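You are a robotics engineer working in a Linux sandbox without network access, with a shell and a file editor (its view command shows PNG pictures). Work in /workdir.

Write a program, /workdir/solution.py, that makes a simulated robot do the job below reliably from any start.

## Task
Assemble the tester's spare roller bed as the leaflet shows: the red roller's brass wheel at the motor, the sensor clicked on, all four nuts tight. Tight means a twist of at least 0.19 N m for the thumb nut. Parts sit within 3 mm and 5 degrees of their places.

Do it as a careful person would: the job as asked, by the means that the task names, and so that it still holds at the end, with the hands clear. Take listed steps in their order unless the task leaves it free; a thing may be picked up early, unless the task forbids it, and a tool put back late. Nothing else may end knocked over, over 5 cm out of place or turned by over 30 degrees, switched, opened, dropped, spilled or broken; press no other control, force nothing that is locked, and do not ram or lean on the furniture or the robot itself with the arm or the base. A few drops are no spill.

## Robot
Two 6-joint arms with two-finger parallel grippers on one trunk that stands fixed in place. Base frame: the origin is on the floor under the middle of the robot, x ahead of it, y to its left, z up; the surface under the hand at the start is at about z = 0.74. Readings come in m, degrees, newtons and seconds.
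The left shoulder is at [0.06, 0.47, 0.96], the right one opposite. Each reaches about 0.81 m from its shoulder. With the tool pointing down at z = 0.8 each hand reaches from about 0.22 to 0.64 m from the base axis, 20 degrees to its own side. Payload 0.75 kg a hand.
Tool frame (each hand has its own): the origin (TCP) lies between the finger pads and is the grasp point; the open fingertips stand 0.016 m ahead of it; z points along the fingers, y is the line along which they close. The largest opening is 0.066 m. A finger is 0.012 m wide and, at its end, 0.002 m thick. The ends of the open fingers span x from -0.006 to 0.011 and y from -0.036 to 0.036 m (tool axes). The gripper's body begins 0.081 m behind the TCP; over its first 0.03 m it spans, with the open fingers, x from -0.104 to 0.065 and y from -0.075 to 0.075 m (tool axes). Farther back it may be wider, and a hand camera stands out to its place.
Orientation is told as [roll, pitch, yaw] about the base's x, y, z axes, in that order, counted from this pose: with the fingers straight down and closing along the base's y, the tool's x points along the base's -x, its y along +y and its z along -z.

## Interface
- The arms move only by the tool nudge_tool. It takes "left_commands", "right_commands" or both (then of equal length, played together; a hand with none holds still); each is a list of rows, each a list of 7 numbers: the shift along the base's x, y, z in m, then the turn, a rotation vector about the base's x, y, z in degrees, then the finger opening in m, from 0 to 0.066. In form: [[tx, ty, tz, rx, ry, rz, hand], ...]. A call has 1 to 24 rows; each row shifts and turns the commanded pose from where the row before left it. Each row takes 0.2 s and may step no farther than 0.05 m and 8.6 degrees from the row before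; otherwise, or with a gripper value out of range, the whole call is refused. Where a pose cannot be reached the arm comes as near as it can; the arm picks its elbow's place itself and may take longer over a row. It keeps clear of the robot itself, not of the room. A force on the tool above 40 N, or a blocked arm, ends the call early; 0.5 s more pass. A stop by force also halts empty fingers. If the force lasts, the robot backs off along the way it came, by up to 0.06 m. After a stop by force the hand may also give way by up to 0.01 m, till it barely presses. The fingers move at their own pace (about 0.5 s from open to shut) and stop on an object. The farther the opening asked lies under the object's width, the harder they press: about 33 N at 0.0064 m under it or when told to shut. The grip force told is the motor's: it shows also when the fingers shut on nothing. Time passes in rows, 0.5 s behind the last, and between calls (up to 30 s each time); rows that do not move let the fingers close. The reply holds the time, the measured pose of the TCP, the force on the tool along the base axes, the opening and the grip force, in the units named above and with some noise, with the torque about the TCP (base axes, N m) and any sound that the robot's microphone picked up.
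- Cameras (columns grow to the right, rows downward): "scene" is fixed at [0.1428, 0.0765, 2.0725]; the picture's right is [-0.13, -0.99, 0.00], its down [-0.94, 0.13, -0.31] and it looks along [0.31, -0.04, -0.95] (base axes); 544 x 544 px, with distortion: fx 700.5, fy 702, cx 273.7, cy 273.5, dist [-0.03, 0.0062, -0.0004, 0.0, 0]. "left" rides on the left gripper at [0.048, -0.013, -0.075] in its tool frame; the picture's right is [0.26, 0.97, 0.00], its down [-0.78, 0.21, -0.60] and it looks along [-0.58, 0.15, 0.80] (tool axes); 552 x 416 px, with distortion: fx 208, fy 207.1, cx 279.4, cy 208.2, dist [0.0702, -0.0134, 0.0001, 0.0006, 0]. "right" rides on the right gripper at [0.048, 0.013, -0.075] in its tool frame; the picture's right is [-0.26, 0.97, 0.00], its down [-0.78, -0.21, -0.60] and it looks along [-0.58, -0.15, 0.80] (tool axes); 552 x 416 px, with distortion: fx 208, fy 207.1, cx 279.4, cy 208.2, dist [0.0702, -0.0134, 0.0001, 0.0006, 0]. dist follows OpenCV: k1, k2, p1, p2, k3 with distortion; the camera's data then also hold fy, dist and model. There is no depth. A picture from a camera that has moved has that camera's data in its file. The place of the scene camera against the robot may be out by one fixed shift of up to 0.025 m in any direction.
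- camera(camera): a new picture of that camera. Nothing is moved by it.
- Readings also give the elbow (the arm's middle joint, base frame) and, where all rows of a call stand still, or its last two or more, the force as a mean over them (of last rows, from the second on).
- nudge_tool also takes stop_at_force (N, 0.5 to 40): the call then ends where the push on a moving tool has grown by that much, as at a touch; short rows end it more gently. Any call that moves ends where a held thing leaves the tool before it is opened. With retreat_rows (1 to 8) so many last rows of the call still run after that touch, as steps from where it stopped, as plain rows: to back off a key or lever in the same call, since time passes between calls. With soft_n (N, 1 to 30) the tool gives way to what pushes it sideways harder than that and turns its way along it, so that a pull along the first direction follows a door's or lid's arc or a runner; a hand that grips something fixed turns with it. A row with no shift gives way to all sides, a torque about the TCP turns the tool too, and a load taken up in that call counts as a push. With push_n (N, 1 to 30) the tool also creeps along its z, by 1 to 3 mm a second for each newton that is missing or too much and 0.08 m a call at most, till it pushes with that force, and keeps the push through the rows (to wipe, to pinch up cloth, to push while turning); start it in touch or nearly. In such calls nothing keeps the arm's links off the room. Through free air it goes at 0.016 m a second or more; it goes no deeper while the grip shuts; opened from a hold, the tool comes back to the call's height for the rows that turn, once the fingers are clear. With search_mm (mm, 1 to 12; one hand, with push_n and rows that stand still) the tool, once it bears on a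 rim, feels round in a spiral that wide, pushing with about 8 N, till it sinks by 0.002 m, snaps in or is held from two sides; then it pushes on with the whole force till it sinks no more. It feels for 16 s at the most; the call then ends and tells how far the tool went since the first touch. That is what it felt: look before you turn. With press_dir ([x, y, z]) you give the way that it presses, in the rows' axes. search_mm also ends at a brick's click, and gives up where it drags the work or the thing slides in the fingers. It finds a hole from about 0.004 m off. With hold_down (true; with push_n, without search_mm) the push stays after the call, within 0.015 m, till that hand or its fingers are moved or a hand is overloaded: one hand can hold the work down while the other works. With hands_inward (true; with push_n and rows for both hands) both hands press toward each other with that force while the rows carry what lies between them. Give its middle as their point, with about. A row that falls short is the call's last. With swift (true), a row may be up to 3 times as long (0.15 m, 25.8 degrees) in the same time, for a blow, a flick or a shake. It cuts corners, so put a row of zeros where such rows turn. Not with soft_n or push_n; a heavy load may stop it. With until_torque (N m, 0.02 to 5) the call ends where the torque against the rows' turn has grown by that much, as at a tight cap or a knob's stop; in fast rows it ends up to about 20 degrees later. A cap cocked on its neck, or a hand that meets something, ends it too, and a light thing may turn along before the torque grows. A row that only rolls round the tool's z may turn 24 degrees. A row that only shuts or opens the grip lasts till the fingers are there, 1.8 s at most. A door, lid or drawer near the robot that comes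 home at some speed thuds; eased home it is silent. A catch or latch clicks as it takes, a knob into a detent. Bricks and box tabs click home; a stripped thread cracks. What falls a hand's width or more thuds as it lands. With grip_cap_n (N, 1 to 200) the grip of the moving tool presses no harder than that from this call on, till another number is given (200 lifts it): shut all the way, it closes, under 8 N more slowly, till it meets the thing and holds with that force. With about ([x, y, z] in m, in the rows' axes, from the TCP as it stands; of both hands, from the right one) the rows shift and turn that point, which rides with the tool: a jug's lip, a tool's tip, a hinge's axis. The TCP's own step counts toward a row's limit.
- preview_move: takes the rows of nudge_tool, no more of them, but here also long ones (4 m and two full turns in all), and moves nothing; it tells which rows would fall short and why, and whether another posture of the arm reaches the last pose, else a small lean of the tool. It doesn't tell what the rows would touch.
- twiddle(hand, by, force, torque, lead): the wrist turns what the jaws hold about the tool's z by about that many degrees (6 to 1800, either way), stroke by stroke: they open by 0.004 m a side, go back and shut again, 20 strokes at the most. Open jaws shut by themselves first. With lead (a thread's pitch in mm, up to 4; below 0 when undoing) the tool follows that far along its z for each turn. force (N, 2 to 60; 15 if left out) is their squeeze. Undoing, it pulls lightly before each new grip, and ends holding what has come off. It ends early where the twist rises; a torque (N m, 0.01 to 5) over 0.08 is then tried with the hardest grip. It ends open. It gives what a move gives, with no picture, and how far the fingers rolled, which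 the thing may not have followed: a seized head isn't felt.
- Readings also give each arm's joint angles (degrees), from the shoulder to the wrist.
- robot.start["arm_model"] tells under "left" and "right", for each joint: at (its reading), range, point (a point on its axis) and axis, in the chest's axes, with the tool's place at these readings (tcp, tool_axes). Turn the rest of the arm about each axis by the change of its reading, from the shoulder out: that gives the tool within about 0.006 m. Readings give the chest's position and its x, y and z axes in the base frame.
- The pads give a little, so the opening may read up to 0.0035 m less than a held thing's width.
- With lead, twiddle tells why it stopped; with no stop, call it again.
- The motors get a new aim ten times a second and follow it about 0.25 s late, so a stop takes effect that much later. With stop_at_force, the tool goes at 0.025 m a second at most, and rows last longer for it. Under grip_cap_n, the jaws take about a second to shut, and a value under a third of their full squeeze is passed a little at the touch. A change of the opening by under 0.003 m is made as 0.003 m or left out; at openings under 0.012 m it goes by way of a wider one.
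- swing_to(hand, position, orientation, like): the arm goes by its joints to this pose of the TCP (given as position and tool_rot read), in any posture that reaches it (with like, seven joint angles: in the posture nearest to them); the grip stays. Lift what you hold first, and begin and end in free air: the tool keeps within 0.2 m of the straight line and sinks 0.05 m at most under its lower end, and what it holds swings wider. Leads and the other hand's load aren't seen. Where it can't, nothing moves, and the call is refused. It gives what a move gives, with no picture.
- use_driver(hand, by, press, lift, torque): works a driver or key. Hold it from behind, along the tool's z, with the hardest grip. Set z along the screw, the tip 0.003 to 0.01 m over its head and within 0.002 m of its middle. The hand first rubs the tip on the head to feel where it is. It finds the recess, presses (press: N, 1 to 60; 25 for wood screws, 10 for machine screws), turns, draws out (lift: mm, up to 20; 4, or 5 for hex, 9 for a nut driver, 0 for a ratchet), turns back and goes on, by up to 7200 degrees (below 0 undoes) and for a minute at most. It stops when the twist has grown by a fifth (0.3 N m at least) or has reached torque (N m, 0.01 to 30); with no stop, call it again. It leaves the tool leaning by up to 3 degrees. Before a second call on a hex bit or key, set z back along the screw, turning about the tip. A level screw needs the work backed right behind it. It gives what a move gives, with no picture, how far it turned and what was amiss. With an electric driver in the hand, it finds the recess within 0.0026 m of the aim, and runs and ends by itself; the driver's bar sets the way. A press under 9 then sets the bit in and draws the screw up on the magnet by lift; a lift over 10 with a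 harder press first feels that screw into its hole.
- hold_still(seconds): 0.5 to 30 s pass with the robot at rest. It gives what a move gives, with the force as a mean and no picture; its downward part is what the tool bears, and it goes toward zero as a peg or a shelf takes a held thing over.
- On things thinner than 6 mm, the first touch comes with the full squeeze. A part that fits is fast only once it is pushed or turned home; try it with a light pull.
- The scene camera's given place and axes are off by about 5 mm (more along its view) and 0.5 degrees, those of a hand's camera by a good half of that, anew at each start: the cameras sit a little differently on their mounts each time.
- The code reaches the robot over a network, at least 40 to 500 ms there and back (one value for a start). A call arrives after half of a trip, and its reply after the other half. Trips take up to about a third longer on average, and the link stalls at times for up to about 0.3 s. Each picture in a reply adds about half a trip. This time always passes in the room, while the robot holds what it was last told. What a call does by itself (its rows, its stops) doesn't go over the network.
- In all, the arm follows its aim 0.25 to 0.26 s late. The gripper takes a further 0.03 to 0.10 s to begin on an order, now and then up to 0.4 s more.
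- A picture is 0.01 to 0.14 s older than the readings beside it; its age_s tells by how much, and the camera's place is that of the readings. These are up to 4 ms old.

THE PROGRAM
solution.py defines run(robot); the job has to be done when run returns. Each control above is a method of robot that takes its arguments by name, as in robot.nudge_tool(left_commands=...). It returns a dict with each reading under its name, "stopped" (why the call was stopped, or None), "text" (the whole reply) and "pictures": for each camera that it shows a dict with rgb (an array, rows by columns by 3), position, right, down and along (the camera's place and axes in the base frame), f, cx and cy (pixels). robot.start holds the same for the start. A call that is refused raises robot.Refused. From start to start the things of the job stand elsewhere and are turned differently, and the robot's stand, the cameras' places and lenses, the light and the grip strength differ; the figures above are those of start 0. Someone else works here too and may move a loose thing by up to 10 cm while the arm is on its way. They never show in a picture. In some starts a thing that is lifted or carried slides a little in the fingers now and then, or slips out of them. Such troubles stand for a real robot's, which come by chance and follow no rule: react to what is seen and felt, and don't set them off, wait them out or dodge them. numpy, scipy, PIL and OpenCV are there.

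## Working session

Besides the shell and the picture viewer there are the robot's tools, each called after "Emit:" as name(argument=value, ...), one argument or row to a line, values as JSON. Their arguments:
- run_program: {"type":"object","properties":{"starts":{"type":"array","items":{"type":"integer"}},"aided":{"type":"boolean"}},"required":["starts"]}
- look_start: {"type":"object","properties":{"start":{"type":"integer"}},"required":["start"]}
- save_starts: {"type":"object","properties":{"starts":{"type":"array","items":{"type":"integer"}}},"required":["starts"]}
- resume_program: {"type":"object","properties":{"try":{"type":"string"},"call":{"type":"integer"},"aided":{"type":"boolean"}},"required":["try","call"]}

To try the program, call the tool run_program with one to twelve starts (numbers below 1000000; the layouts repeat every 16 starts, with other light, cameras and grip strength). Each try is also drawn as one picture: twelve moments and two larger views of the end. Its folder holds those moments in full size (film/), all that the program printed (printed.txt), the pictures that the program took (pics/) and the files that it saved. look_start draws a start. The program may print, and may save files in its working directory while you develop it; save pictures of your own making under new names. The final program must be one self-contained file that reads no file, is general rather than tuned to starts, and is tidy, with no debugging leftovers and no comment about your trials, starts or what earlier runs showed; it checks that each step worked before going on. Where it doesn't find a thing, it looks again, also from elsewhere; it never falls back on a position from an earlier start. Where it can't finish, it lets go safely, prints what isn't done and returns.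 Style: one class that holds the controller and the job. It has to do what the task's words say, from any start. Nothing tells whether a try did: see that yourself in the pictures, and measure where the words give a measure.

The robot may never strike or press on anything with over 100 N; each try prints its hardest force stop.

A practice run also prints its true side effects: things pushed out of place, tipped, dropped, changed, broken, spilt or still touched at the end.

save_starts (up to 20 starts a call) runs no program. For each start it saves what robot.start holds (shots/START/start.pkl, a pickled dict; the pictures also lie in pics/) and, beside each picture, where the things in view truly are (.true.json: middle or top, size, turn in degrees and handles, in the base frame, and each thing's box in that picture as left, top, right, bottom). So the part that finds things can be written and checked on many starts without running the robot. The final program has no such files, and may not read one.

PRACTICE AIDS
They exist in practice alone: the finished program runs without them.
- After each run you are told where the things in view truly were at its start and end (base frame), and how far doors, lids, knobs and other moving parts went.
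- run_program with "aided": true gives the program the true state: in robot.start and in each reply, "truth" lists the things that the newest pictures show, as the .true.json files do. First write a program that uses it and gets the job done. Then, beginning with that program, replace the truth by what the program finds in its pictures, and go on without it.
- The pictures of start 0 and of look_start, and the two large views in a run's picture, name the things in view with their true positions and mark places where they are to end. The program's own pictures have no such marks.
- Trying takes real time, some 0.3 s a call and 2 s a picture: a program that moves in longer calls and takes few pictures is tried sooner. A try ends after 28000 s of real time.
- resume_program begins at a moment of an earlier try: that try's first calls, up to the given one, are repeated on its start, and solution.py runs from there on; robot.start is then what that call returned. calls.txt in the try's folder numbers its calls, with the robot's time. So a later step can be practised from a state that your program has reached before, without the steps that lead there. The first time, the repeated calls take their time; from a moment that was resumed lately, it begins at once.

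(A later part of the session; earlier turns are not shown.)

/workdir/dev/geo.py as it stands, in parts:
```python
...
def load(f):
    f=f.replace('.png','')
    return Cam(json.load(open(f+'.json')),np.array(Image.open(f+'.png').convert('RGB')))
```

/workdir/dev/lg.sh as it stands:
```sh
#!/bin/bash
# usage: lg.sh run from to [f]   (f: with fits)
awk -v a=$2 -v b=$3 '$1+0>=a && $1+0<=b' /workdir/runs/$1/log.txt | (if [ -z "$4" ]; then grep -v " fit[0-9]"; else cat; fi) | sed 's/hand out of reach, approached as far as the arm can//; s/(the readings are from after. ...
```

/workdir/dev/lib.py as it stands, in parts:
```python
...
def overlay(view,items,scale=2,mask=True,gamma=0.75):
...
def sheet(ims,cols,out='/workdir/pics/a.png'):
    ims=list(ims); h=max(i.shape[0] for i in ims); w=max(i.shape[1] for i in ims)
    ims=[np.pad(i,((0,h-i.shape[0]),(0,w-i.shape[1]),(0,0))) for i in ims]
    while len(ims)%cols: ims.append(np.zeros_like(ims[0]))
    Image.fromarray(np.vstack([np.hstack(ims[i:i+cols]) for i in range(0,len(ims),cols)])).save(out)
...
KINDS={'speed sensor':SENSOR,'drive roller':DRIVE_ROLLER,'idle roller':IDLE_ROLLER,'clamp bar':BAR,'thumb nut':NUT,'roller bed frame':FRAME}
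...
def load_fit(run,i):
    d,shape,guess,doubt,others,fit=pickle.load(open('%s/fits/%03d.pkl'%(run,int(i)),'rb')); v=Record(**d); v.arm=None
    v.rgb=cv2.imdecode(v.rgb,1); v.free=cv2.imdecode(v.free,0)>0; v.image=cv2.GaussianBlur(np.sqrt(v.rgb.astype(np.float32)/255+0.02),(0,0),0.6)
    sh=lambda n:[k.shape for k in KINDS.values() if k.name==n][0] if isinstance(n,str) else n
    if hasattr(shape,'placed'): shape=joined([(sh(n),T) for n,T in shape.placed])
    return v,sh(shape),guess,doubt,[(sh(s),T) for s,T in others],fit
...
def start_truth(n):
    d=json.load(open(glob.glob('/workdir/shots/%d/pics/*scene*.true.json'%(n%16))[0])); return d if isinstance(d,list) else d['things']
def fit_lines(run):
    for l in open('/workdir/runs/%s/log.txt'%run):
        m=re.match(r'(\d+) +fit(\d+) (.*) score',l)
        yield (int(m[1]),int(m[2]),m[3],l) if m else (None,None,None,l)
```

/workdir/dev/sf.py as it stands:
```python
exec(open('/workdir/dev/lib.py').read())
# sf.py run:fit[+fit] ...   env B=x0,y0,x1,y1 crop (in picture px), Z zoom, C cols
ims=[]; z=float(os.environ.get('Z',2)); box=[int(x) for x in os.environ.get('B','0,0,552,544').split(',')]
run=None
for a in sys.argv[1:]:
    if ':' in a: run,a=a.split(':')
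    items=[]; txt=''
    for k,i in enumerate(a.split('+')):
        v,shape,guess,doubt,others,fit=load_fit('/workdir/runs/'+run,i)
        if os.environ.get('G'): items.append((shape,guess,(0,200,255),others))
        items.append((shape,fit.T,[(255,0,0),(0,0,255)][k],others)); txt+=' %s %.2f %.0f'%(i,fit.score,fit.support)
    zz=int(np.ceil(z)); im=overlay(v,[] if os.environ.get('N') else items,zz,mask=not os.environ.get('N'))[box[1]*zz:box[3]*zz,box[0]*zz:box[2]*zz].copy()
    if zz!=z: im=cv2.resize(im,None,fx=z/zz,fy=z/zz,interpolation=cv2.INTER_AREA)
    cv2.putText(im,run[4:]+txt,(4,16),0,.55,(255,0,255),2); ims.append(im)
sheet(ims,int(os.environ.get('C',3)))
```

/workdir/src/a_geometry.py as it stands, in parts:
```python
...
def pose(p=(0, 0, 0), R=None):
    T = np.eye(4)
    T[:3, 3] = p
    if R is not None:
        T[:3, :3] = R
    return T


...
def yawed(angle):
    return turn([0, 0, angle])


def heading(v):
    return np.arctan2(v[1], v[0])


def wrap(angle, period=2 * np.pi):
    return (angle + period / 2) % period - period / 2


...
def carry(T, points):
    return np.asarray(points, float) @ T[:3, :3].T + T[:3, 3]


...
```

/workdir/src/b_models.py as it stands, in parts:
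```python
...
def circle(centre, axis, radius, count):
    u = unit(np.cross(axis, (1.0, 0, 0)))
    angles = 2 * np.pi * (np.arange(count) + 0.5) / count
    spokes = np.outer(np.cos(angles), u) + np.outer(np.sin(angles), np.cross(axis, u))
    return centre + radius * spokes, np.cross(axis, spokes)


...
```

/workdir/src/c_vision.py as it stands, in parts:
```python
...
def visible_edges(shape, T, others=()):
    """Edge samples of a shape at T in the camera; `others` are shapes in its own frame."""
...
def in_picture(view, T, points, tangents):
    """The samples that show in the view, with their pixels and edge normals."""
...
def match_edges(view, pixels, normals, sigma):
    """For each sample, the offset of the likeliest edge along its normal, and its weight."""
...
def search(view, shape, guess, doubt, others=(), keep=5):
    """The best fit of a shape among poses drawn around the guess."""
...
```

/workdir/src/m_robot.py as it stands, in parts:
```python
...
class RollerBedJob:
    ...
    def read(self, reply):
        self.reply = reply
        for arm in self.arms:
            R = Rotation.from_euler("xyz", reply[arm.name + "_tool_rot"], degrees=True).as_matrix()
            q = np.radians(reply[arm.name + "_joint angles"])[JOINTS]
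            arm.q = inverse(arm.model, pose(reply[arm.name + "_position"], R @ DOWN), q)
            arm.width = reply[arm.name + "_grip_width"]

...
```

```bash
cd /workdir; for d in runs/042_start*; do grep -B2 "stays_seated" $d/log.txt | grep -v "^--" | awk -v d=${d#runs/042_} '/fit[0-9]+ frame/{f=$5} /fit[0-9]+ (idle|drive|clamp)/{s=$0} /stays_seated/{print d, f, s, $NF}' ; done | sed 's/  */ /g' | cut -c1-140 | head -80; cat dev/lib.py | head -60
```

```text
start101 0.60 True
start101 0.65 240 fit418 idle roller score 0.64 sup 86 [ 0.14 -0.79 0.8 0.14 0. 0.05] True
start101 0.62 267 fit430 idle roller score 0.66 sup 94 [-0.42 0.9 -0.43 -0.39 -0. -0.16] True
start101 0.56 289 fit442 idle roller score 0.69 sup 99 [ 0.3 -0.71 0.12 -0.29 -0. 0.01] True
start101 0.48 315 fit457 clamp bar score 0.65 sup 129 [-0.16 -0.53 0.4 -0.22 0.65 -0.36] True
start101 0.44 347 fit472 clamp bar score 0.76 sup 153 [-0.29 -0.69 0.15 -0.53 0.25 -0.11] True
start103 0.70 True
start103 0.68 147 fit66 idle roller score 0.76 sup 102 [ 0.38 0.12 -0.28 0.1 0. -0.05] True
start103 0.68 193 fit92 idle roller score 0.78 sup 112 [ 0.02 0.02 -0.12 0.17 -0. 0.21] True
start103 0.63 215 fit104 idle roller score 0.74 sup 106 [-0.47 0.03 -0.33 0.15 -0. -0.12] True
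start103 0.41 215 fit104 idle roller score 0.74 sup 106 [-0.47 0.03 -0.33 0.15 -0. -0.12] seen
start105 0.56 True
start105 0.59 181 fit147 idle roller score 0.65 sup 87 [-0.42 0.24 -0.55 -0.28 0. -0.17] True
start105 0.57 207 fit159 idle roller score 0.64 sup 88 [-0.24 -0.17 0.14 0.05 0. -0.19] True
start105 0.56 234 fit171 idle roller score 0.69 sup 88 [ 0.18 -1.32 -0.4 -0.29 0. -0.31] True
start105 0.46 376 fit335 clamp bar score 0.81 sup 164 [-0.7 0.59 -1.04 0.48 0.56 0.18] True
start105 0.46 425 fit356 clamp bar score 0.76 sup 151 [-0.62 1. -0.65 -0.5 -0.23 0.05] True
start108 0.69 True
start108 0.70 150 fit76 idle roller score 0.75 sup 107 [ 0.23 -0.81 0.25 0.23 0. 0.11] True
start108 0.67 177 fit88 idle roller score 0.79 sup 113 [ 0.4 -1.37 0.95 -1.14 -0. -0.08] True
start108 0.65 225 fit105 idle roller score 0.73 sup 95 [-0.46 -1.4 0.31 -0.27 0. -0.01] True
start108 0.47 264 fit122 clamp bar score 0.72 sup 145 [-0.01 -0.65 0.76 -0.01 0.57 -0.19] True
start108 0.49 548 fit348 clamp bar score 0.59 sup 119 [ 0.9 1.04 -1.38 0.02 0.81 -0.13] True
start93 0.70 True
start93 0.71 132 fit52 idle roller score 0.71 sup 98 [ 0.28 0.27 0.21 0.12 -0. 0.03] True
start93 0.67 158 fit64 idle roller score 0.75 sup 108 [-0.59 -1.12 0.25 -0.09 -0. -0.08] True
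start93 0.63 208 fit81 idle roller score 0.73 sup 106 [-0.42 0.61 0.01 -0.04 -0. -0.02] True
start93 0.52 326 fit138 clamp bar score 0.71 sup 144 [ 1.18 -1.06 -0.91 -0.23 -0.24 -0.12] True
start94 0.59 True
start94 0.59 145 fit66 idle roller score 0.63 sup 86 [-0.2 0.32 -0.28 -0.36 -0. 0.06] True
start94 0.61 174 fit78 idle roller score 0.67 sup 89 [-0.51 1.41 -0.37 -0.37 -0. 0.02] True
start94 0.55 199 fit90 idle roller score 0.64 sup 80 [ 0.41 -0.35 -0.22 -0.49 -0. 0.23] True
start94 0.48 265 fit115 clamp bar score 0.66 sup 136 [-0.07 0.61 -0.24 -0.16 -0.09 -0.06] True
start94 0.48 317 fit138 clamp bar score 0.71 sup 141 [ 0.44 -0.73 -0.56 0.01 -0.27 0.24] True
start95 0.62 True
start95 0.61 248 fit155 idle roller score 0.72 sup 103 [ 0.18 -0.59 0.09 -0.06 -0. 0.09] True
start95 0.64 271 fit167 idle roller score 0.69 sup 96 [-0.31 0.69 -0.41 -0.24 -0. 0.05] True
start95 0.55 373 fit230 idle roller score 0.71 sup 104 [ 0.5 -0.42 -0.18 0.25 0. -0.1 ] True
start95 0.50 401 fit245 clamp bar score 0.71 sup 141 [-0.76 0.61 -0.33 -0.49 -0.42 -0.05] True
start95 0.39 401 fit245 clamp bar score 0.71 sup 141 [-0.76 0.61 -0.33 -0.49 -0.42 -0.05] seen
start96 0.74 True
start96 0.75 155 fit78 idle roller score 0.74 sup 105 [-0.32 -1.11 -0.72 -0.37 0. -0.16] True
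start96 0.70 185 fit90 idle roller score 0.78 sup 111 [-0.16 0.29 -0.06 0.03 -0. -0.14] True
start96 0.69 213 fit102 idle roller score 0.75 sup 102 [ 0.52 0.79 -1.04 -0.57 -0. -0.03] True
start96 0.54 287 fit206 clamp bar score 0.72 sup 147 [ 0.82 -1.02 -0.88 -0.29 -0.42 -0.14] True
start96 0.51 332 fit227 clamp bar score 0.71 sup 140 [-0.26 0.94 -0.57 -0.41 -0.11 -0.29] True
start97 0.65 True
start97 0.75 198 fit148 idle roller score 0.63 sup 85 [-0.6 0.4 -0.2 -0.22 -0. -0.04] True
start97 0.68 262 fit177 idle roller score 0.74 sup 105 [ 0.27 -1.12 0.04 0.1 -0. -0.06] True
start97 0.64 451 fit252 idle roller score 0.70 sup 101 [ 0.34 0.72 -0.23 -0.28 -0. 0.17] True
start97 0.56 482 fit267 clamp bar score 0.74 sup 146 [ 1.18 -0.76 -1.06 -0.36 -0.28 0.06] True
start97 0.50 512 fit282 clamp bar score 0.71 sup 147 [ 0.33 0.65 -1.38 -0.47 -0.52 -0.1 ] True
start98 0.71 True
start98 0.74 161 fit90 idle roller score 0.80 sup 107 [-0.3 -1.2 1.17 -0.87 -0. -0.06] True
start98 0.73 187 fit102 idle roller score 0.78 sup 111 [-0.58 -0.79 0.29 0.06 -0. -0.02] True
start98 0.68 212 fit114 idle roller score 0.74 sup 106 [ 0.59 -1.06 0.04 0.08 0. -0.05] True
start98 0.50 243 fit129 clamp bar score 0.73 sup 150 [ 1.15 -1.12 0.89 -0.17 -0.87 0.05] True
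start98 0.47 271 fit144 clamp bar score 0.69 sup 136 [ 1.54 -0.08 -0.47 -0.11 -0.1 0.03] True
start99 0.68 True
start99 0.69 155 fit57 idle roller score 0.72 sup 104 [-0.33 0.71 -0.16 -0.01 -0. -0.08] True
start99 0.66 177 fit69 idle roller score 0.76 sup 109 [-0.26 0.14 -0.21 -0.27 -0. 0.05] True
start99 0.65 232 fit95 idle roller score 0.69 sup 98 [-0.1 -1. -0.83 -0.14 -0. -0.07] True
start99 0.49 289 fit122 clamp bar score 0.68 sup 138 [-0.98 0.94 -0.34 0.27 0.04 -0.29] True
start99 0.50 338 fit144 clamp bar score 0.67 sup 132 [-0.04 0.34 -0.55 -0.32 0.01 -0.14] True
import glob,pickle,json,time,sys,os
from PIL import Image
SOURCE=''.join(open(_f).read() for _f in sorted(glob.glob('/workdir/src/[a-z]_*.py')))
import linecache; linecache.cache['all.py']=(len(SOURCE),None,SOURCE.splitlines(True),'all.py')
exec(compile(SOURCE,'all.py','exec'))
np.set_printoptions(precision=2,suppress=True,linewidth=200)
def mmdeg(x): return np.r_[np.asarray(x[:3])*1e3,np.degrees(x[3:])]
def overlay(view,items,scale=2,mask=True,gamma=0.75):
    im=(np.clip(view.rgb/230,0,1)**gamma*255).astype(np.uint8)
    im=cv2.resize(im,None,fx=scale,fy=scale,interpolation=cv2.INTER_CUBIC)
    if mask:
        m=cv2.resize(view.free.astype(np.uint8),None,fx=scale,fy=scale,interpolation=cv2.INTER_NEAREST)
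        im[cv2.morphologyEx(m,cv2.MORPH_GRADIENT,np.ones((2,2),np.uint8))>0]=(255,255,0)
    for it in items:
        shape,T,col=it[:3]; others=it[3] if len(it)>3 else ()
        for p in in_picture(view,T,*visible_edges(shape,T,others))[1]:
            cv2.circle(im,tuple(np.rint(((p+.5)*scale-.5)*16).astype(int)),int(8*scale),col,-1,cv2.LINE_AA,4)
    return im
def sheet(ims,cols,out='/workdir/pics/a.png'):
    ims=list(ims); h=max(i.shape[0] for i in ims); w=max(i.shape[1] for i in ims)
    ims=[np.pad(i,((0,h-i.shape[0]),(0,w-i.shape[1]),(0,0))) for i in ims]
    while len(ims)%cols: ims.append(np.zeros_like(ims[0]))
    Image.fromarray(np.vstack([np.hstack(ims[i:i+cols]) for i in range(0,len(ims),cols)])).save(out)
def load_picture(path):
    d=json.load(open(path[:-4]+'.json')); d['rgb']=np.array(Image.open(path).convert('RGB')); return d
KINDS={'speed sensor':SENSOR,'drive roller':DRIVE_ROLLER,'idle roller':IDLE_ROLLER,'clamp bar':BAR,'thumb nut':NUT,'roller bed frame':FRAME}
for _k in KINDS.values(): _k.shape.name=_k.name
def load_fit(run,i):
    d,shape,guess,doubt,others,fit=pickle.load(open('%s/fits/%03d.pkl'%(run,int(i)),'rb')); v=Record(**d); v.arm=None
    v.rgb=cv2.imdecode(v.rgb,1); v.free=cv2.imdecode(v.free,0)>0; v.image=cv2.GaussianBlur(np.sqrt(v.rgb.astype(np.float32)/255+0.02),(0,0),0.6)
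    sh=lambda n:[k.shape for k in KINDS.values() if k.name==n][0] if isinstance(n,str) else n
    if hasattr(shape,'placed'): shape=joined([(sh(n),T) for n,T in shape.placed])
    return v,sh(shape),guess,doubt,[(sh(s),T) for s,T in others],fit
import re
def start_truth(n):
    d=json.load(open(glob.glob('/workdir/shots/%d/pics/*scene*.true.json'%(n%16))[0])); return d if isinstance(d,list) else d['things']
def fit_lines(run):
    for l in open('/workdir/runs/%s/log.txt'%run):
        m=re.match(r'(\d+) +fit(\d+) (.*) score',l)
        yield (int(m[1]),int(m[2]),m[3],l) if m else (None,None,None,l)
```

```bash
cd /workdir; cat > dev/t62.py <<'E'
import glob,re,collections,numpy as np,sys
D=collections.defaultdict(list)
for d in sorted(sum([glob.glob('/workdir/runs/%s_start*'%r) for r in sys.argv[1:]],[])):
    cur='cal'
    for l in open(d+'/log.txt'):
        if '====' in l:
            w=l.split(); cur=w[1]+' '+' '.join(w[3:5]) if w[1]=='fit_part' else w[1]
        m=re.match(r'(\d+) +fit(\d+) (.*) score (\S+) sup (\d+)',l)
        if m: D[cur,m[3]].append((float(m[4]),int(m[5]),d[-12:],m[2]))
for k,v in sorted(D.items()):
    s=np.array([x[0] for x in v]); print(k,len(v),np.percentile(s,[0,1,5,50,95]).round(2),[(x[2][-3:],x[3],x[0]) for x in sorted(v)[:3]])
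E
python3 dev/t62.py 040 041
```

```text
('bring_frame_near', 'frame') 92 [0.   0.   0.61 0.73 0.8 ] [('t71', '90', 0.0), ('t71', '91', 0.0), ('t71', '92', 0.5)]
('calibrate', 'fingers') 78 [0.82 0.82 0.83 0.91 0.95] [('t74', '0', 0.82), ('t77', '353', 0.82), ('t75', '0', 0.83)]
('calibrate', 'frame') 311 [0.   0.   0.28 0.68 0.74] [('t71', '10', 0.0), ('t71', '12', 0.0), ('t71', '13', 0.0)]
('fit_part clamp bar', 'clamp bar') 733 [0.24 0.33 0.4  0.71 0.86] [('t80', '151', 0.24), ('t82', '105', 0.27), ('t77', '75', 0.3)]
('fit_part clamp bar', 'frame') 173 [0.45 0.47 0.5  0.65 0.73] [('t78', '87', 0.45), ('t67', '81', 0.47), ('t78', '85', 0.47)]
('fit_part idle roller', 'frame') 229 [0.46 0.5  0.53 0.63 0.73] [('t73', '68', 0.46), ('t68', '68', 0.49), ('t74', '74', 0.5)]
('fit_part idle roller', 'idle roller') 566 [0.53 0.57 0.62 0.8  0.87] [('t82', '82', 0.53), ('t80', '100', 0.54), ('t80', '73', 0.54)]
('fit_part red roller', 'frame') 76 [0.52 0.52 0.55 0.63 0.73] [('t69', '44', 0.52), ('t80', '64', 0.52), ('t69', '40', 0.52)]
('fit_part red roller', 'red roller') 211 [0.38 0.45 0.64 0.79 0.89] [('t46', '51', 0.38), ('t46', '48', 0.43), ('t46', '50', 0.45)]
('fit_part sensor [0.', 'frame') 97 [0.   0.   0.   0.68 0.79] [('t71', '106', 0.0), ('t71', '107', 0.0), ('t71', '122', 0.0)]
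('fit_part sensor [0.', 'sensor') 461 [0.18 0.41 0.52 0.69 0.87] [('t71', '207', 0.18), ('t71', '149', 0.22), ('t71', '163', 0.32)]
('fit_part thumb nut', 'frame') 218 [0.44 0.45 0.48 0.59 0.7 ] [('t78', '117', 0.44), ('t78', '115', 0.44), ('t86', '174', 0.45)]
('fit_part thumb nut', 'thumb nut') 1602 [0.01 0.19 0.23 0.37 0.87] [('t76', '124', 0.01), ('t78', '164', 0.02), ('t37', '152', 0.05)]
('screw_down', 'thumb nut') 765 [0.59 0.64 0.71 0.8  0.86] [('t78', '184', 0.59), ('t78', '185', 0.59), ('t78', '187', 0.61)]
```

```bash
cd /workdir; ls runs | grep -E "04[01]_" | tr '\n' ' '; cat > dev/t63.py <<'E'
exec(open('/workdir/dev/lib.py').read())
ims=[]
for a in sys.argv[1:]:
    run,i=a.split(':'); v,shape,guess,doubt,others,fit=load_fit('/workdir/runs/'+run,i)
    im=overlay(v,[],2)
    pts,px,nm=in_picture(v,fit.T,*visible_edges(shape,fit.T,others)); off,w=match_edges(v,px,nm,0.7)
    print(a,w.mean(),len(w))
    for p,ww in zip(px,w): cv2.circle(im,tuple(np.rint(((p+.5)*2-.5)*16).astype(int)),20,(0,255,0) if ww>0.4 else (255,0,0),-1,cv2.LINE_AA,4)
    ims.append(im)
sheet(ims,1)
E
python3 dev/t63.py $(ls -d runs/04[01]_start78 | cut -d/ -f2):117
```

```text
040_start65 040_start67 040_start68 040_start69 040_start71 040_start73 040_start74 040_start75 040_start76 040_start77 040_start78 040_start79 041_start37 041_start46 041_start71 041_start73 041_start77 041_start79 041_start80 041_start81 041_start82 041_start86 041_start88 041_start92 040_start78:117 0.4294434604858757 694
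```

View /workdir/pics/a.png

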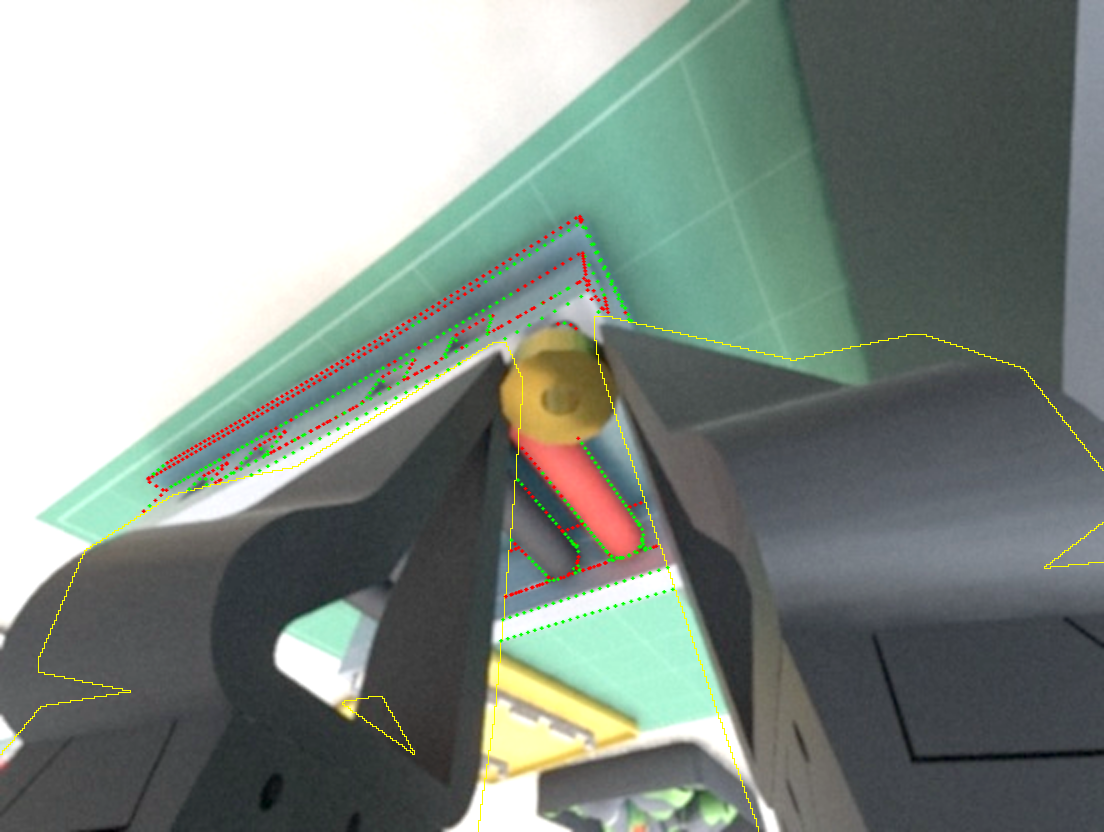

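```bash
mkdir -p /tmp/w; cd /tmp/w; cat > /workdir/dev/t64.py <<'E'
exec(open('/workdir/dev/lib.py').read())
import collections
rng=np.random.default_rng(0); D=collections.defaultdict(list)
for d in sorted(glob.glob('/workdir/runs/04[01]_start*')):
    run=os.path.basename(d); cur=None
    for n,i,name,l in fit_lines(run):
        if '====' in l: w=l.split(); cur=w[3] if w[1]=='fit_part' else None
        if name=='frame' and cur and rng.random()<0.25:
            v,shape,guess,doubt,others,fit=load_fit(d,i)
            if fit.score<0.3: continue
            a=rng.uniform(0,7); r=rng.uniform(0.015,0.07)
            g=fit.T@pose((r*np.cos(a),r*np.sin(a),0))
            f=search(v,shape,g,doubt,others)
            err=np.linalg.norm((inv(fit.T)@f.T)[:3,3])
            if err>0.004: D[cur].append((f.score,fit.score,f.support))
for k,v in D.items():
    v=np.array(v); print(k,len(v),np.percentile(v[:,0],[5,50,75,90,95,100]).round(2),np.percentile(v[:,0]/v[:,1],[50,90,100]).round(2))
E
time python3 /workdir/dev/t64.py
```

```text
sensor 22 [0.1  0.15 0.19 0.3  0.33 0.34] [0.23 0.48 0.6 ]
idle 47 [0.07 0.13 0.2  0.3  0.33 0.5 ] [0.23 0.46 0.75]
thumb 50 [0.09 0.19 0.25 0.33 0.39 0.52] [0.34 0.51 0.77]
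clamp 46 [0.08 0.17 0.25 0.29 0.29 0.46] [0.29 0.46 0.72]
red 18 [0.08 0.13 0.16 0.23 0.31 0.41] [0.22 0.36 0.65]
real	5m5.144s
user	6m6.728s
sys	0m18.333s
```

```bash
cd /workdir; dev/lg.sh 042_start93 206 232 f; grep spot_parts runs/042_start93/log.txt | head -3 | cut -c1-260; python3 - <<'E'
exec(open('/workdir/dev/lib.py').read())
for o in start_truth(93):
    if 'bar' in o['name'] or 'tray' in o['name'] or 'rack' in o['name']: print(o['name'],o.get('centre'),o.get('yaw'),o.get('tilt'))
E
```

```text
208 fit80 frame score 0.63 sup 718 [ 0.03 0.1 -0.01 0.03 -0. -0.04]
208 fit81 idle roller score 0.73 sup 106 [-0.42 0.61 0.01 -0.04 -0. -0.02]
208 stays_seated -> True
208 fit_part ==== clamp bar [ 0. 61.] t410
211 fit82 clamp bar score 0.60 sup 92 [ 7.53 13.35 7.99 0.02 2.38 -7.94]
211 fit83 clamp bar score 0.52 sup 107 [ 2.67 1.2 -0.53 -0.43 7.73 -0.27]
211 fit84 clamp bar score 0.43 sup 95 [ 6.72 9.71 11.48 0. 4.68 -7.14]
211 fit85 clamp bar score 0.51 sup 110 [15.49 13.2 -0.91 -0.26 0.69 -8.28]
211 fit86 clamp bar score 0.62 sup 100 [13.53 12.49 7.82 0.57 4.16 -7.97]
211 fit87 clamp bar score 0.64 sup 137 [ 4.71 0.77 -0.8 -0.49 8.08 21.9 ]
211 fit88 clamp bar score 0.63 sup 136 [ 7.61 10.41 9.01 9.54 3.58 -7.47]
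211 fit89 clamp bar score 0.62 sup 135 [13.48 14.68 3.07 -5.42 2.68 -8.62]
211 accept -> False 0.64 [ 655.25 -328.56 723.24] tilt 92
213 fit90 clamp bar score 0.29 sup 60 [ 1.1 15.3 0.5 0.07 -0.68 -4.49]
213 fit91 clamp bar score 0.26 sup 53 [-2.48 13.34 4.33 -0.09 3.38 -2.51]
213 fit92 clamp bar score 0.22 sup 46 [ 3.84 13.16 -1.51 0.02 -1.19 -2.91]
213 fit93 clamp bar score 0.31 sup 66 [ 4.25 14.11 -5.38 -0.23 -1.72 -5.42]
213 fit94 clamp bar score 0.46 sup 93 [ -2.76 13.64 -3.74 6.64 12.42 -11.41]
213 fit95 clamp bar score 0.45 sup 90 [-2.25 10.7 11.84 2.66 9.42 8.87]
213 fit96 clamp bar score 0.51 sup 110 [ 2.18 17.32 -0.56 -5.38 18.09 -6.74]
213 fit97 clamp bar score 0.46 sup 92 [ -3.69 12.11 -10.19 -3.64 8.6 -11.75]
213 make_room -> False [ 644.17 -331.33 755.86]
214 pick right [ 644.17 -331.33 755.86] tilt 14 lean 18 roll 5 yaw 50
215 fit98 clamp bar score 0.47 sup 102 [-3.57 0.31 -3.82 0.25 -0.36 1.87]
215 sidestep -> 0
217 fit99 clamp bar score 0.41 sup 64 [-0.01 0.68 2.27 0.18 -0.15 0.66]
220 pick -> 0.0154 [ 0.54 0. -0.38 0.1 -0.01 -0.24]
221 fit100 clamp bar score 0.34 sup 26 [-0.98 -0.12 2.26 -0.1 -3.04 0.5 ]
221 SETBACK in check_grip : the clamp bar isn't held by its middle
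221 recover t443
224 free_place -> [ 0.28 -0.28 0.76] lean 26 roll -0 yaw -89
29   spot_parts -> scene ssor(478 -402 1.44) rler(556 259 1.41) iler(555 211 1.45) iler(553 308 1.43) iler(555 357 1.42) cbar(619 -387 1.54) cbar(413 -440 1.39) tnut(466 -184 1.69) tnut(444 -238 1.69) tnut(486 -326 1.65) tnut(443 -342 1.61)
183   spot_parts -> scene iler(439 147 1.38) cbar(619 -387 1.54) cbar(413 -440 1.42) tnut(444 -238 1.70) tnut(466 -186 1.68) tnut(443 -342 1.66) tnut(486 -326 1.66)
239   spot_parts -> scene cbar(413 -441 1.45) cbar(280 -245 1.36) tnut(444 -238 1.68) tnut(443 -342 1.67) tnut(466 -186 1.67) tnut(486 -326 1.66)
clamp bar [0.415, -0.436, 0.748] 177.0 90
clamp bar [0.619, -0.367, 0.757] -125.0 9
clamp tray [0.51, -0.285, 0.746] -90.0 0
```

```bash
cd /workdir; C=2 python3 dev/sf.py 042_start93:82+87 96 99 100
```

```text
(no output)
```

View /workdir/pics/a.png

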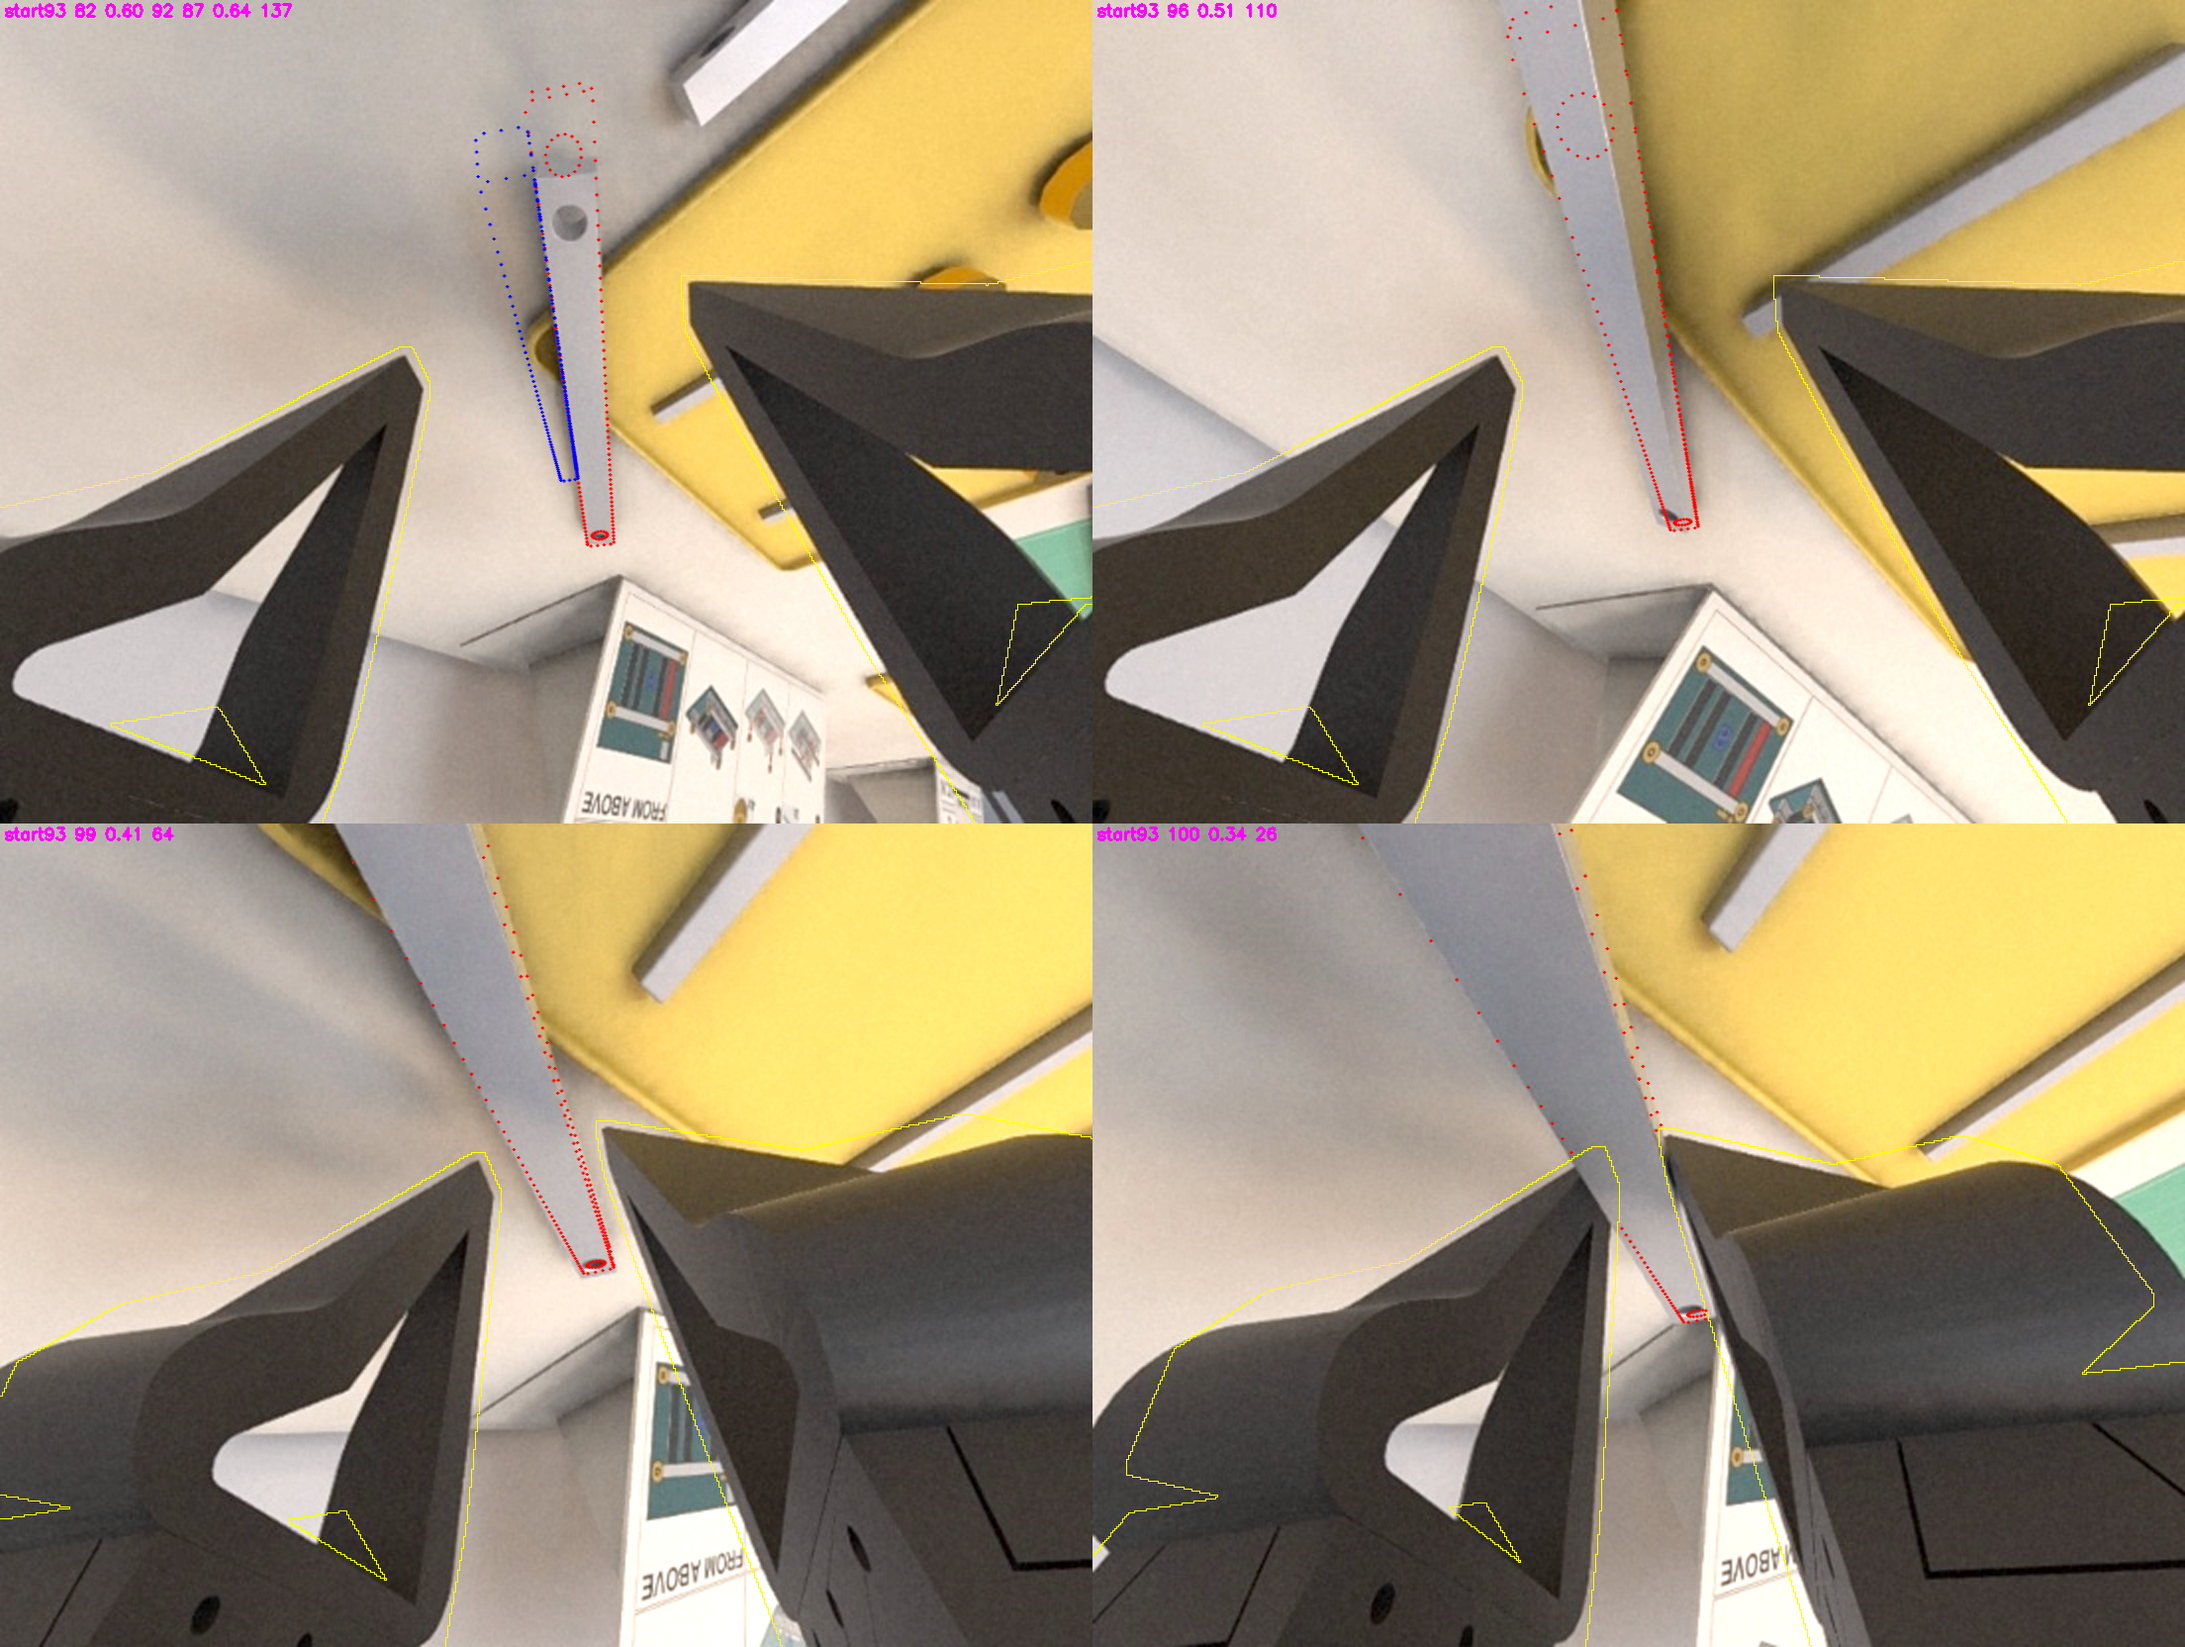

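```bash
cd /workdir; cat dev/t61.py; cat dev/sf.py; ls runs | cut -c1-3 | uniq -c | tail -12; python3 - <<'E'
exec(open('/workdir/dev/lib.py').read())
for n in range(16):
    print(n,[(o['centre'],o['yaw'],o['tilt']) for o in start_truth(n) if o['name']=='clamp bar'])
E
```

```text
exec(open('/workdir/dev/x5.py').read())
# offline smoke test of the new pieces on logged views
class R: start=pickle.load(open('/workdir/shots/0/start.pkl','rb')); Refused=Exception
d='/workdir/runs/041_start46'; j=restore(R,d+'/ck_136.pkl'); j.attempt=1
for p in j.parts: p.lifts=[pose()]
v,*_=load_fit(d,47); j.parts=[]; t=time.time(); j.spot_parts(v,(SENSOR,DRIVE_ROLLER,IDLE_ROLLER,BAR,NUT)); print(time.time()-t)
v,*_=load_fit(d,48); v.arm=j.left; p=j.find(DRIVE_ROLLER); t=time.time(); print(j.size_up(v,p),time.time()-t); print(p.T)
a,g=j.choose_grip(p,p.kind.grips,[LEAFLET[1][1]]); j.left.opening=0.034; print(j.sidestep(v,p,g))
d='/workdir/runs/041_start79'; j=restore(R,d+'/ck_472.pkl'); j.attempt=1
for p in j.parts: p.lifts=[pose()]
v,*_=load_fit(d,140); v.arm=j.left; p=j.find(IDLE_ROLLER); print(j.size_up(v,p)); 
a,g=j.choose_grip(p,p.kind.grips,[LEAFLET[4][1]]); j.left.opening=0.034; print((p.T@j.sidestep(v,p,g))[:3,3]-(p.T@g)[:3,3])
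exec(open('/workdir/dev/lib.py').read())
# sf.py run:fit[+fit] ...   env B=x0,y0,x1,y1 crop (in picture px), Z zoom, C cols
ims=[]; z=float(os.environ.get('Z',2)); box=[int(x) for x in os.environ.get('B','0,0,552,544').split(',')]
run=None
for a in sys.argv[1:]:
    if ':' in a: run,a=a.split(':')
    items=[]; txt=''
    for k,i in enumerate(a.split('+')):
        v,shape,guess,doubt,others,fit=load_fit('/workdir/runs/'+run,i)
        if os.environ.get('G'): items.append((shape,guess,(0,200,255),others))
        items.append((shape,fit.T,[(255,0,0),(0,0,255)][k],others)); txt+=' %s %.2f %.0f'%(i,fit.score,fit.support)
    zz=int(np.ceil(z)); im=overlay(v,[] if os.environ.get('N') else items,zz,mask=not os.environ.get('N'))[box[1]*zz:box[3]*zz,box[0]*zz:box[2]*zz].copy()
    if zz!=z: im=cv2.resize(im,None,fx=z/zz,fy=z/zz,interpolation=cv2.INTER_AREA)
    cv2.putText(im,run[4:]+txt,(4,16),0,.55,(255,0,255),2); ims.append(im)
sheet(ims,int(os.environ.get('C',3)))
      1 029
      1 032
      3 033
     12 034
      1 035
      1 036
     12 037
      3 038
      6 039
     12 040
     12 041
     12 042
0 [([0.58, -0.235, 0.758], -90.0, 0), ([0.661, -0.219, 0.758], 108.0, 0)]
1 [([0.53, -0.285, 0.758], -90.0, 0), ([0.58, -0.285, 0.758], -90.0, 0)]
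2 [([0.53, -0.235, 0.758], -90.0, 0), ([0.58, -0.235, 0.758], -90.0, 0)]
3 [([0.58, -0.285, 0.758], -90.0, 0), ([0.659, -0.161, 0.758], -98.0, 0)]
4 [([0.522, -0.264, 0.758], -89.0, 0), ([0.625, -0.26, 0.756], -112.0, 12)]
5 [([0.524, -0.264, 0.758], 97.0, 0), ([0.58, -0.285, 0.758], -90.0, 0)]
6 [([0.53, -0.235, 0.758], -90.0, 0), ([0.58, -0.235, 0.758], -90.0, 0)]
7 [([0.58, -0.235, 0.758], -90.0, 0), ([0.642, -0.3, 0.758], -99.0, 0)]
8 [([0.58, -0.285, 0.758], -90.0, 0), ([0.63, -0.285, 0.758], -90.0, 0)]
9 [([0.58, -0.385, 0.758], -90.0, 0), ([0.655, -0.367, 0.755], 90.0, 14)]
10 [([0.577, -0.447, 0.758], -88.0, 0), ([0.67, -0.346, 0.757], -72.0, 15)]
11 [([0.519, -0.244, 0.758], -85.0, 0), ([0.58, -0.285, 0.758], -90.0, 0)]
12 [([0.517, -0.296, 0.758], -75.0, 0), ([0.633, -0.231, 0.746], 87.0, 0)]
13 [([0.415, -0.436, 0.748], 177.0, 90), ([0.619, -0.367, 0.757], -125.0, 9)]
14 [([0.527, -0.367, 0.758], 79.0, 0), ([0.606, -0.388, 0.758], 78.0, 0)]
15 [([0.58, -0.335, 0.758], -90.0, 0), ([0.675, -0.23, 0.748], -92.0, 90)]
```

```bash
cd /tmp/w; cat > /workdir/dev/t65.py <<'E'
exec(open('/workdir/dev/lib.py').read())
# dataset of first looks at bars that were not touched before
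class Un(pickle.Unpickler):
    def persistent_load(s,n): return KINDS[n]
out=[]
for d in sorted(glob.glob('/workdir/runs/03[47]_start*')+glob.glob('/workdir/runs/04[012]_start*')):
    run=os.path.basename(d); n0=int(run.split('start')[1]); ck=None; used=set()
    bars=[o for o in start_truth(n0) if o['name']=='clamp bar']
    for n,i,name,l in fit_lines(run):
        if 'fit_part ==== clamp' in l: ck=l.split()[0]
        if name=='clamp bar' and ck:
            try:
                st,_,_=Un(open(d+'/ck_%s.pkl'%ck,'rb')).load(); v,sh,guess,*_=load_fit(d,i)
            except Exception as e: print(run,e); ck=None; continue
            ck=None; p=(v.T@guess)[:3,3]
            if v.rgb.shape[0]!=416: continue
            k=int(np.argmin([np.linalg.norm(p[:2]-o['centre'][:2]) for o in bars])); o=bars[k]
            if k in used or np.linalg.norm(p[:2]-o['centre'][:2])>0.04: continue
            used.add(k); T=v.T@guess
            footing=pose((*p[:2],TABLE),yawed(heading(T[:3,0])))
            others=[(q.kind.name,q.T) for q in st['parts'] if not(q.kind is BAR and np.linalg.norm(q.footing[:2,3]-p[:2])<0.01)]
            out.append((run,i,footing,others,st['state'],o))
pickle.dump(out,open('bars.pkl','wb')); print(len(out))
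for run,i,f,_,_,o in out:
    e=carry(inv(f),o['centre'])*1e3; dy=wrap(o['yaw']-np.degrees(heading(f[:3,0])),180)
    if abs(e[:2]).max()>8 or abs(dy)>3: print(run,int(run.split('start')[1])%16,i,e,dy.round(1),o['tilt'])
E
python3 /workdir/dev/t65.py
```

```text
110
034_start1 1 64 [-8.86  6.21 18.  ] -1.3 0
034_start1 1 75 [-8.86  6.21 18.  ] -1.3 0
034_start12 12 75 [-8.95 -3.16  6.  ] -2.0 0
034_start14 14 73 [-10.11   5.26  18.  ] -0.6 0
034_start15 15 75 [ 5.23  9.88 18.  ] -1.3 0
034_start15 15 86 [-6.16  8.89  8.  ] -1.0 90
034_start7 7 73 [-8.59  2.49 18.  ] 1.4 0
037_start21 5 92 [ 9.03 -1.84 18.  ] 1.0 0
037_start25 9 77 [ 0.84  9.02 15.  ] 1.0 14
037_start28 12 62 [-10.98  -1.2    6.  ] -2.0 0
037_start28 12 67 [ 6.15 20.18 18.  ] -7.4 0
037_start29 13 62 [-0.71  3.08 17.  ] -3.5 9
040_start65 1 71 [-9.03  1.84 18.  ] 1.0 0
040_start65 1 84 [-9.03  1.84 18.  ] 1.0 0
040_start69 5 90 [-17.03   1.7   18.  ] 1.0 0
040_start73 9 69 [ 5.23  9.88 18.  ] -1.3 0
040_start73 9 82 [ 2.8  11.05 15.  ] 1.0 14
040_start74 10 88 [-1.38  8.84 17.  ] 0.3 15
040_start77 13 69 [ 2.7   5.17 17.  ] -3.5 9
040_start78 14 75 [-12.44   6.87  18.  ] -0.6 0
041_start37 5 83 [22.96  2.41 18.  ] 1.0 0
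041_start37 5 96 [24.08 -0.52 18.  ] 1.0 0
041_start46 14 89 [-10.47   7.23  18.  ] -0.6 0
041_start46 14 102 [-8.06  8.43 18.  ] 0.7 0
041_start71 7 110 [ 2.84  8.48 18.  ] -1.0 0
041_start73 9 78 [ 5.23  9.88 18.  ] -1.3 0
041_start73 9 91 [ 2.8  11.05 15.  ] 1.0 14
041_start77 13 74 [ 0.99  4.12 17.  ] -3.5 9
041_start82 2 84 [ 9.03 -1.84 18.  ] 1.0 0
041_start82 2 120 [ 9.    0.16 18.  ] 1.0 0
041_start92 12 75 [-12.57  -7.75   6.  ] 0.4 0
041_start92 12 102 [12.37 -0.29 18.  ] -0.4 0
042_start101 5 458 [10.47  2.51 18.  ] -1.3 0
042_start105 9 309 [-1.18  9.98 18.  ] 1.0 0
042_start105 9 336 [ 0.84  9.02 15.  ] 1.0 14
042_start108 12 123 [-10.69  -5.64   6.  ] 0.4 0
042_start93 13 82 [18.3  10.35 17.  ] -8.2 9
042_start94 14 91 [-10.11   5.26  18.  ] -0.6 0
042_start95 15 231 [ 0.86  8.02 18.  ] 1.0 0
```

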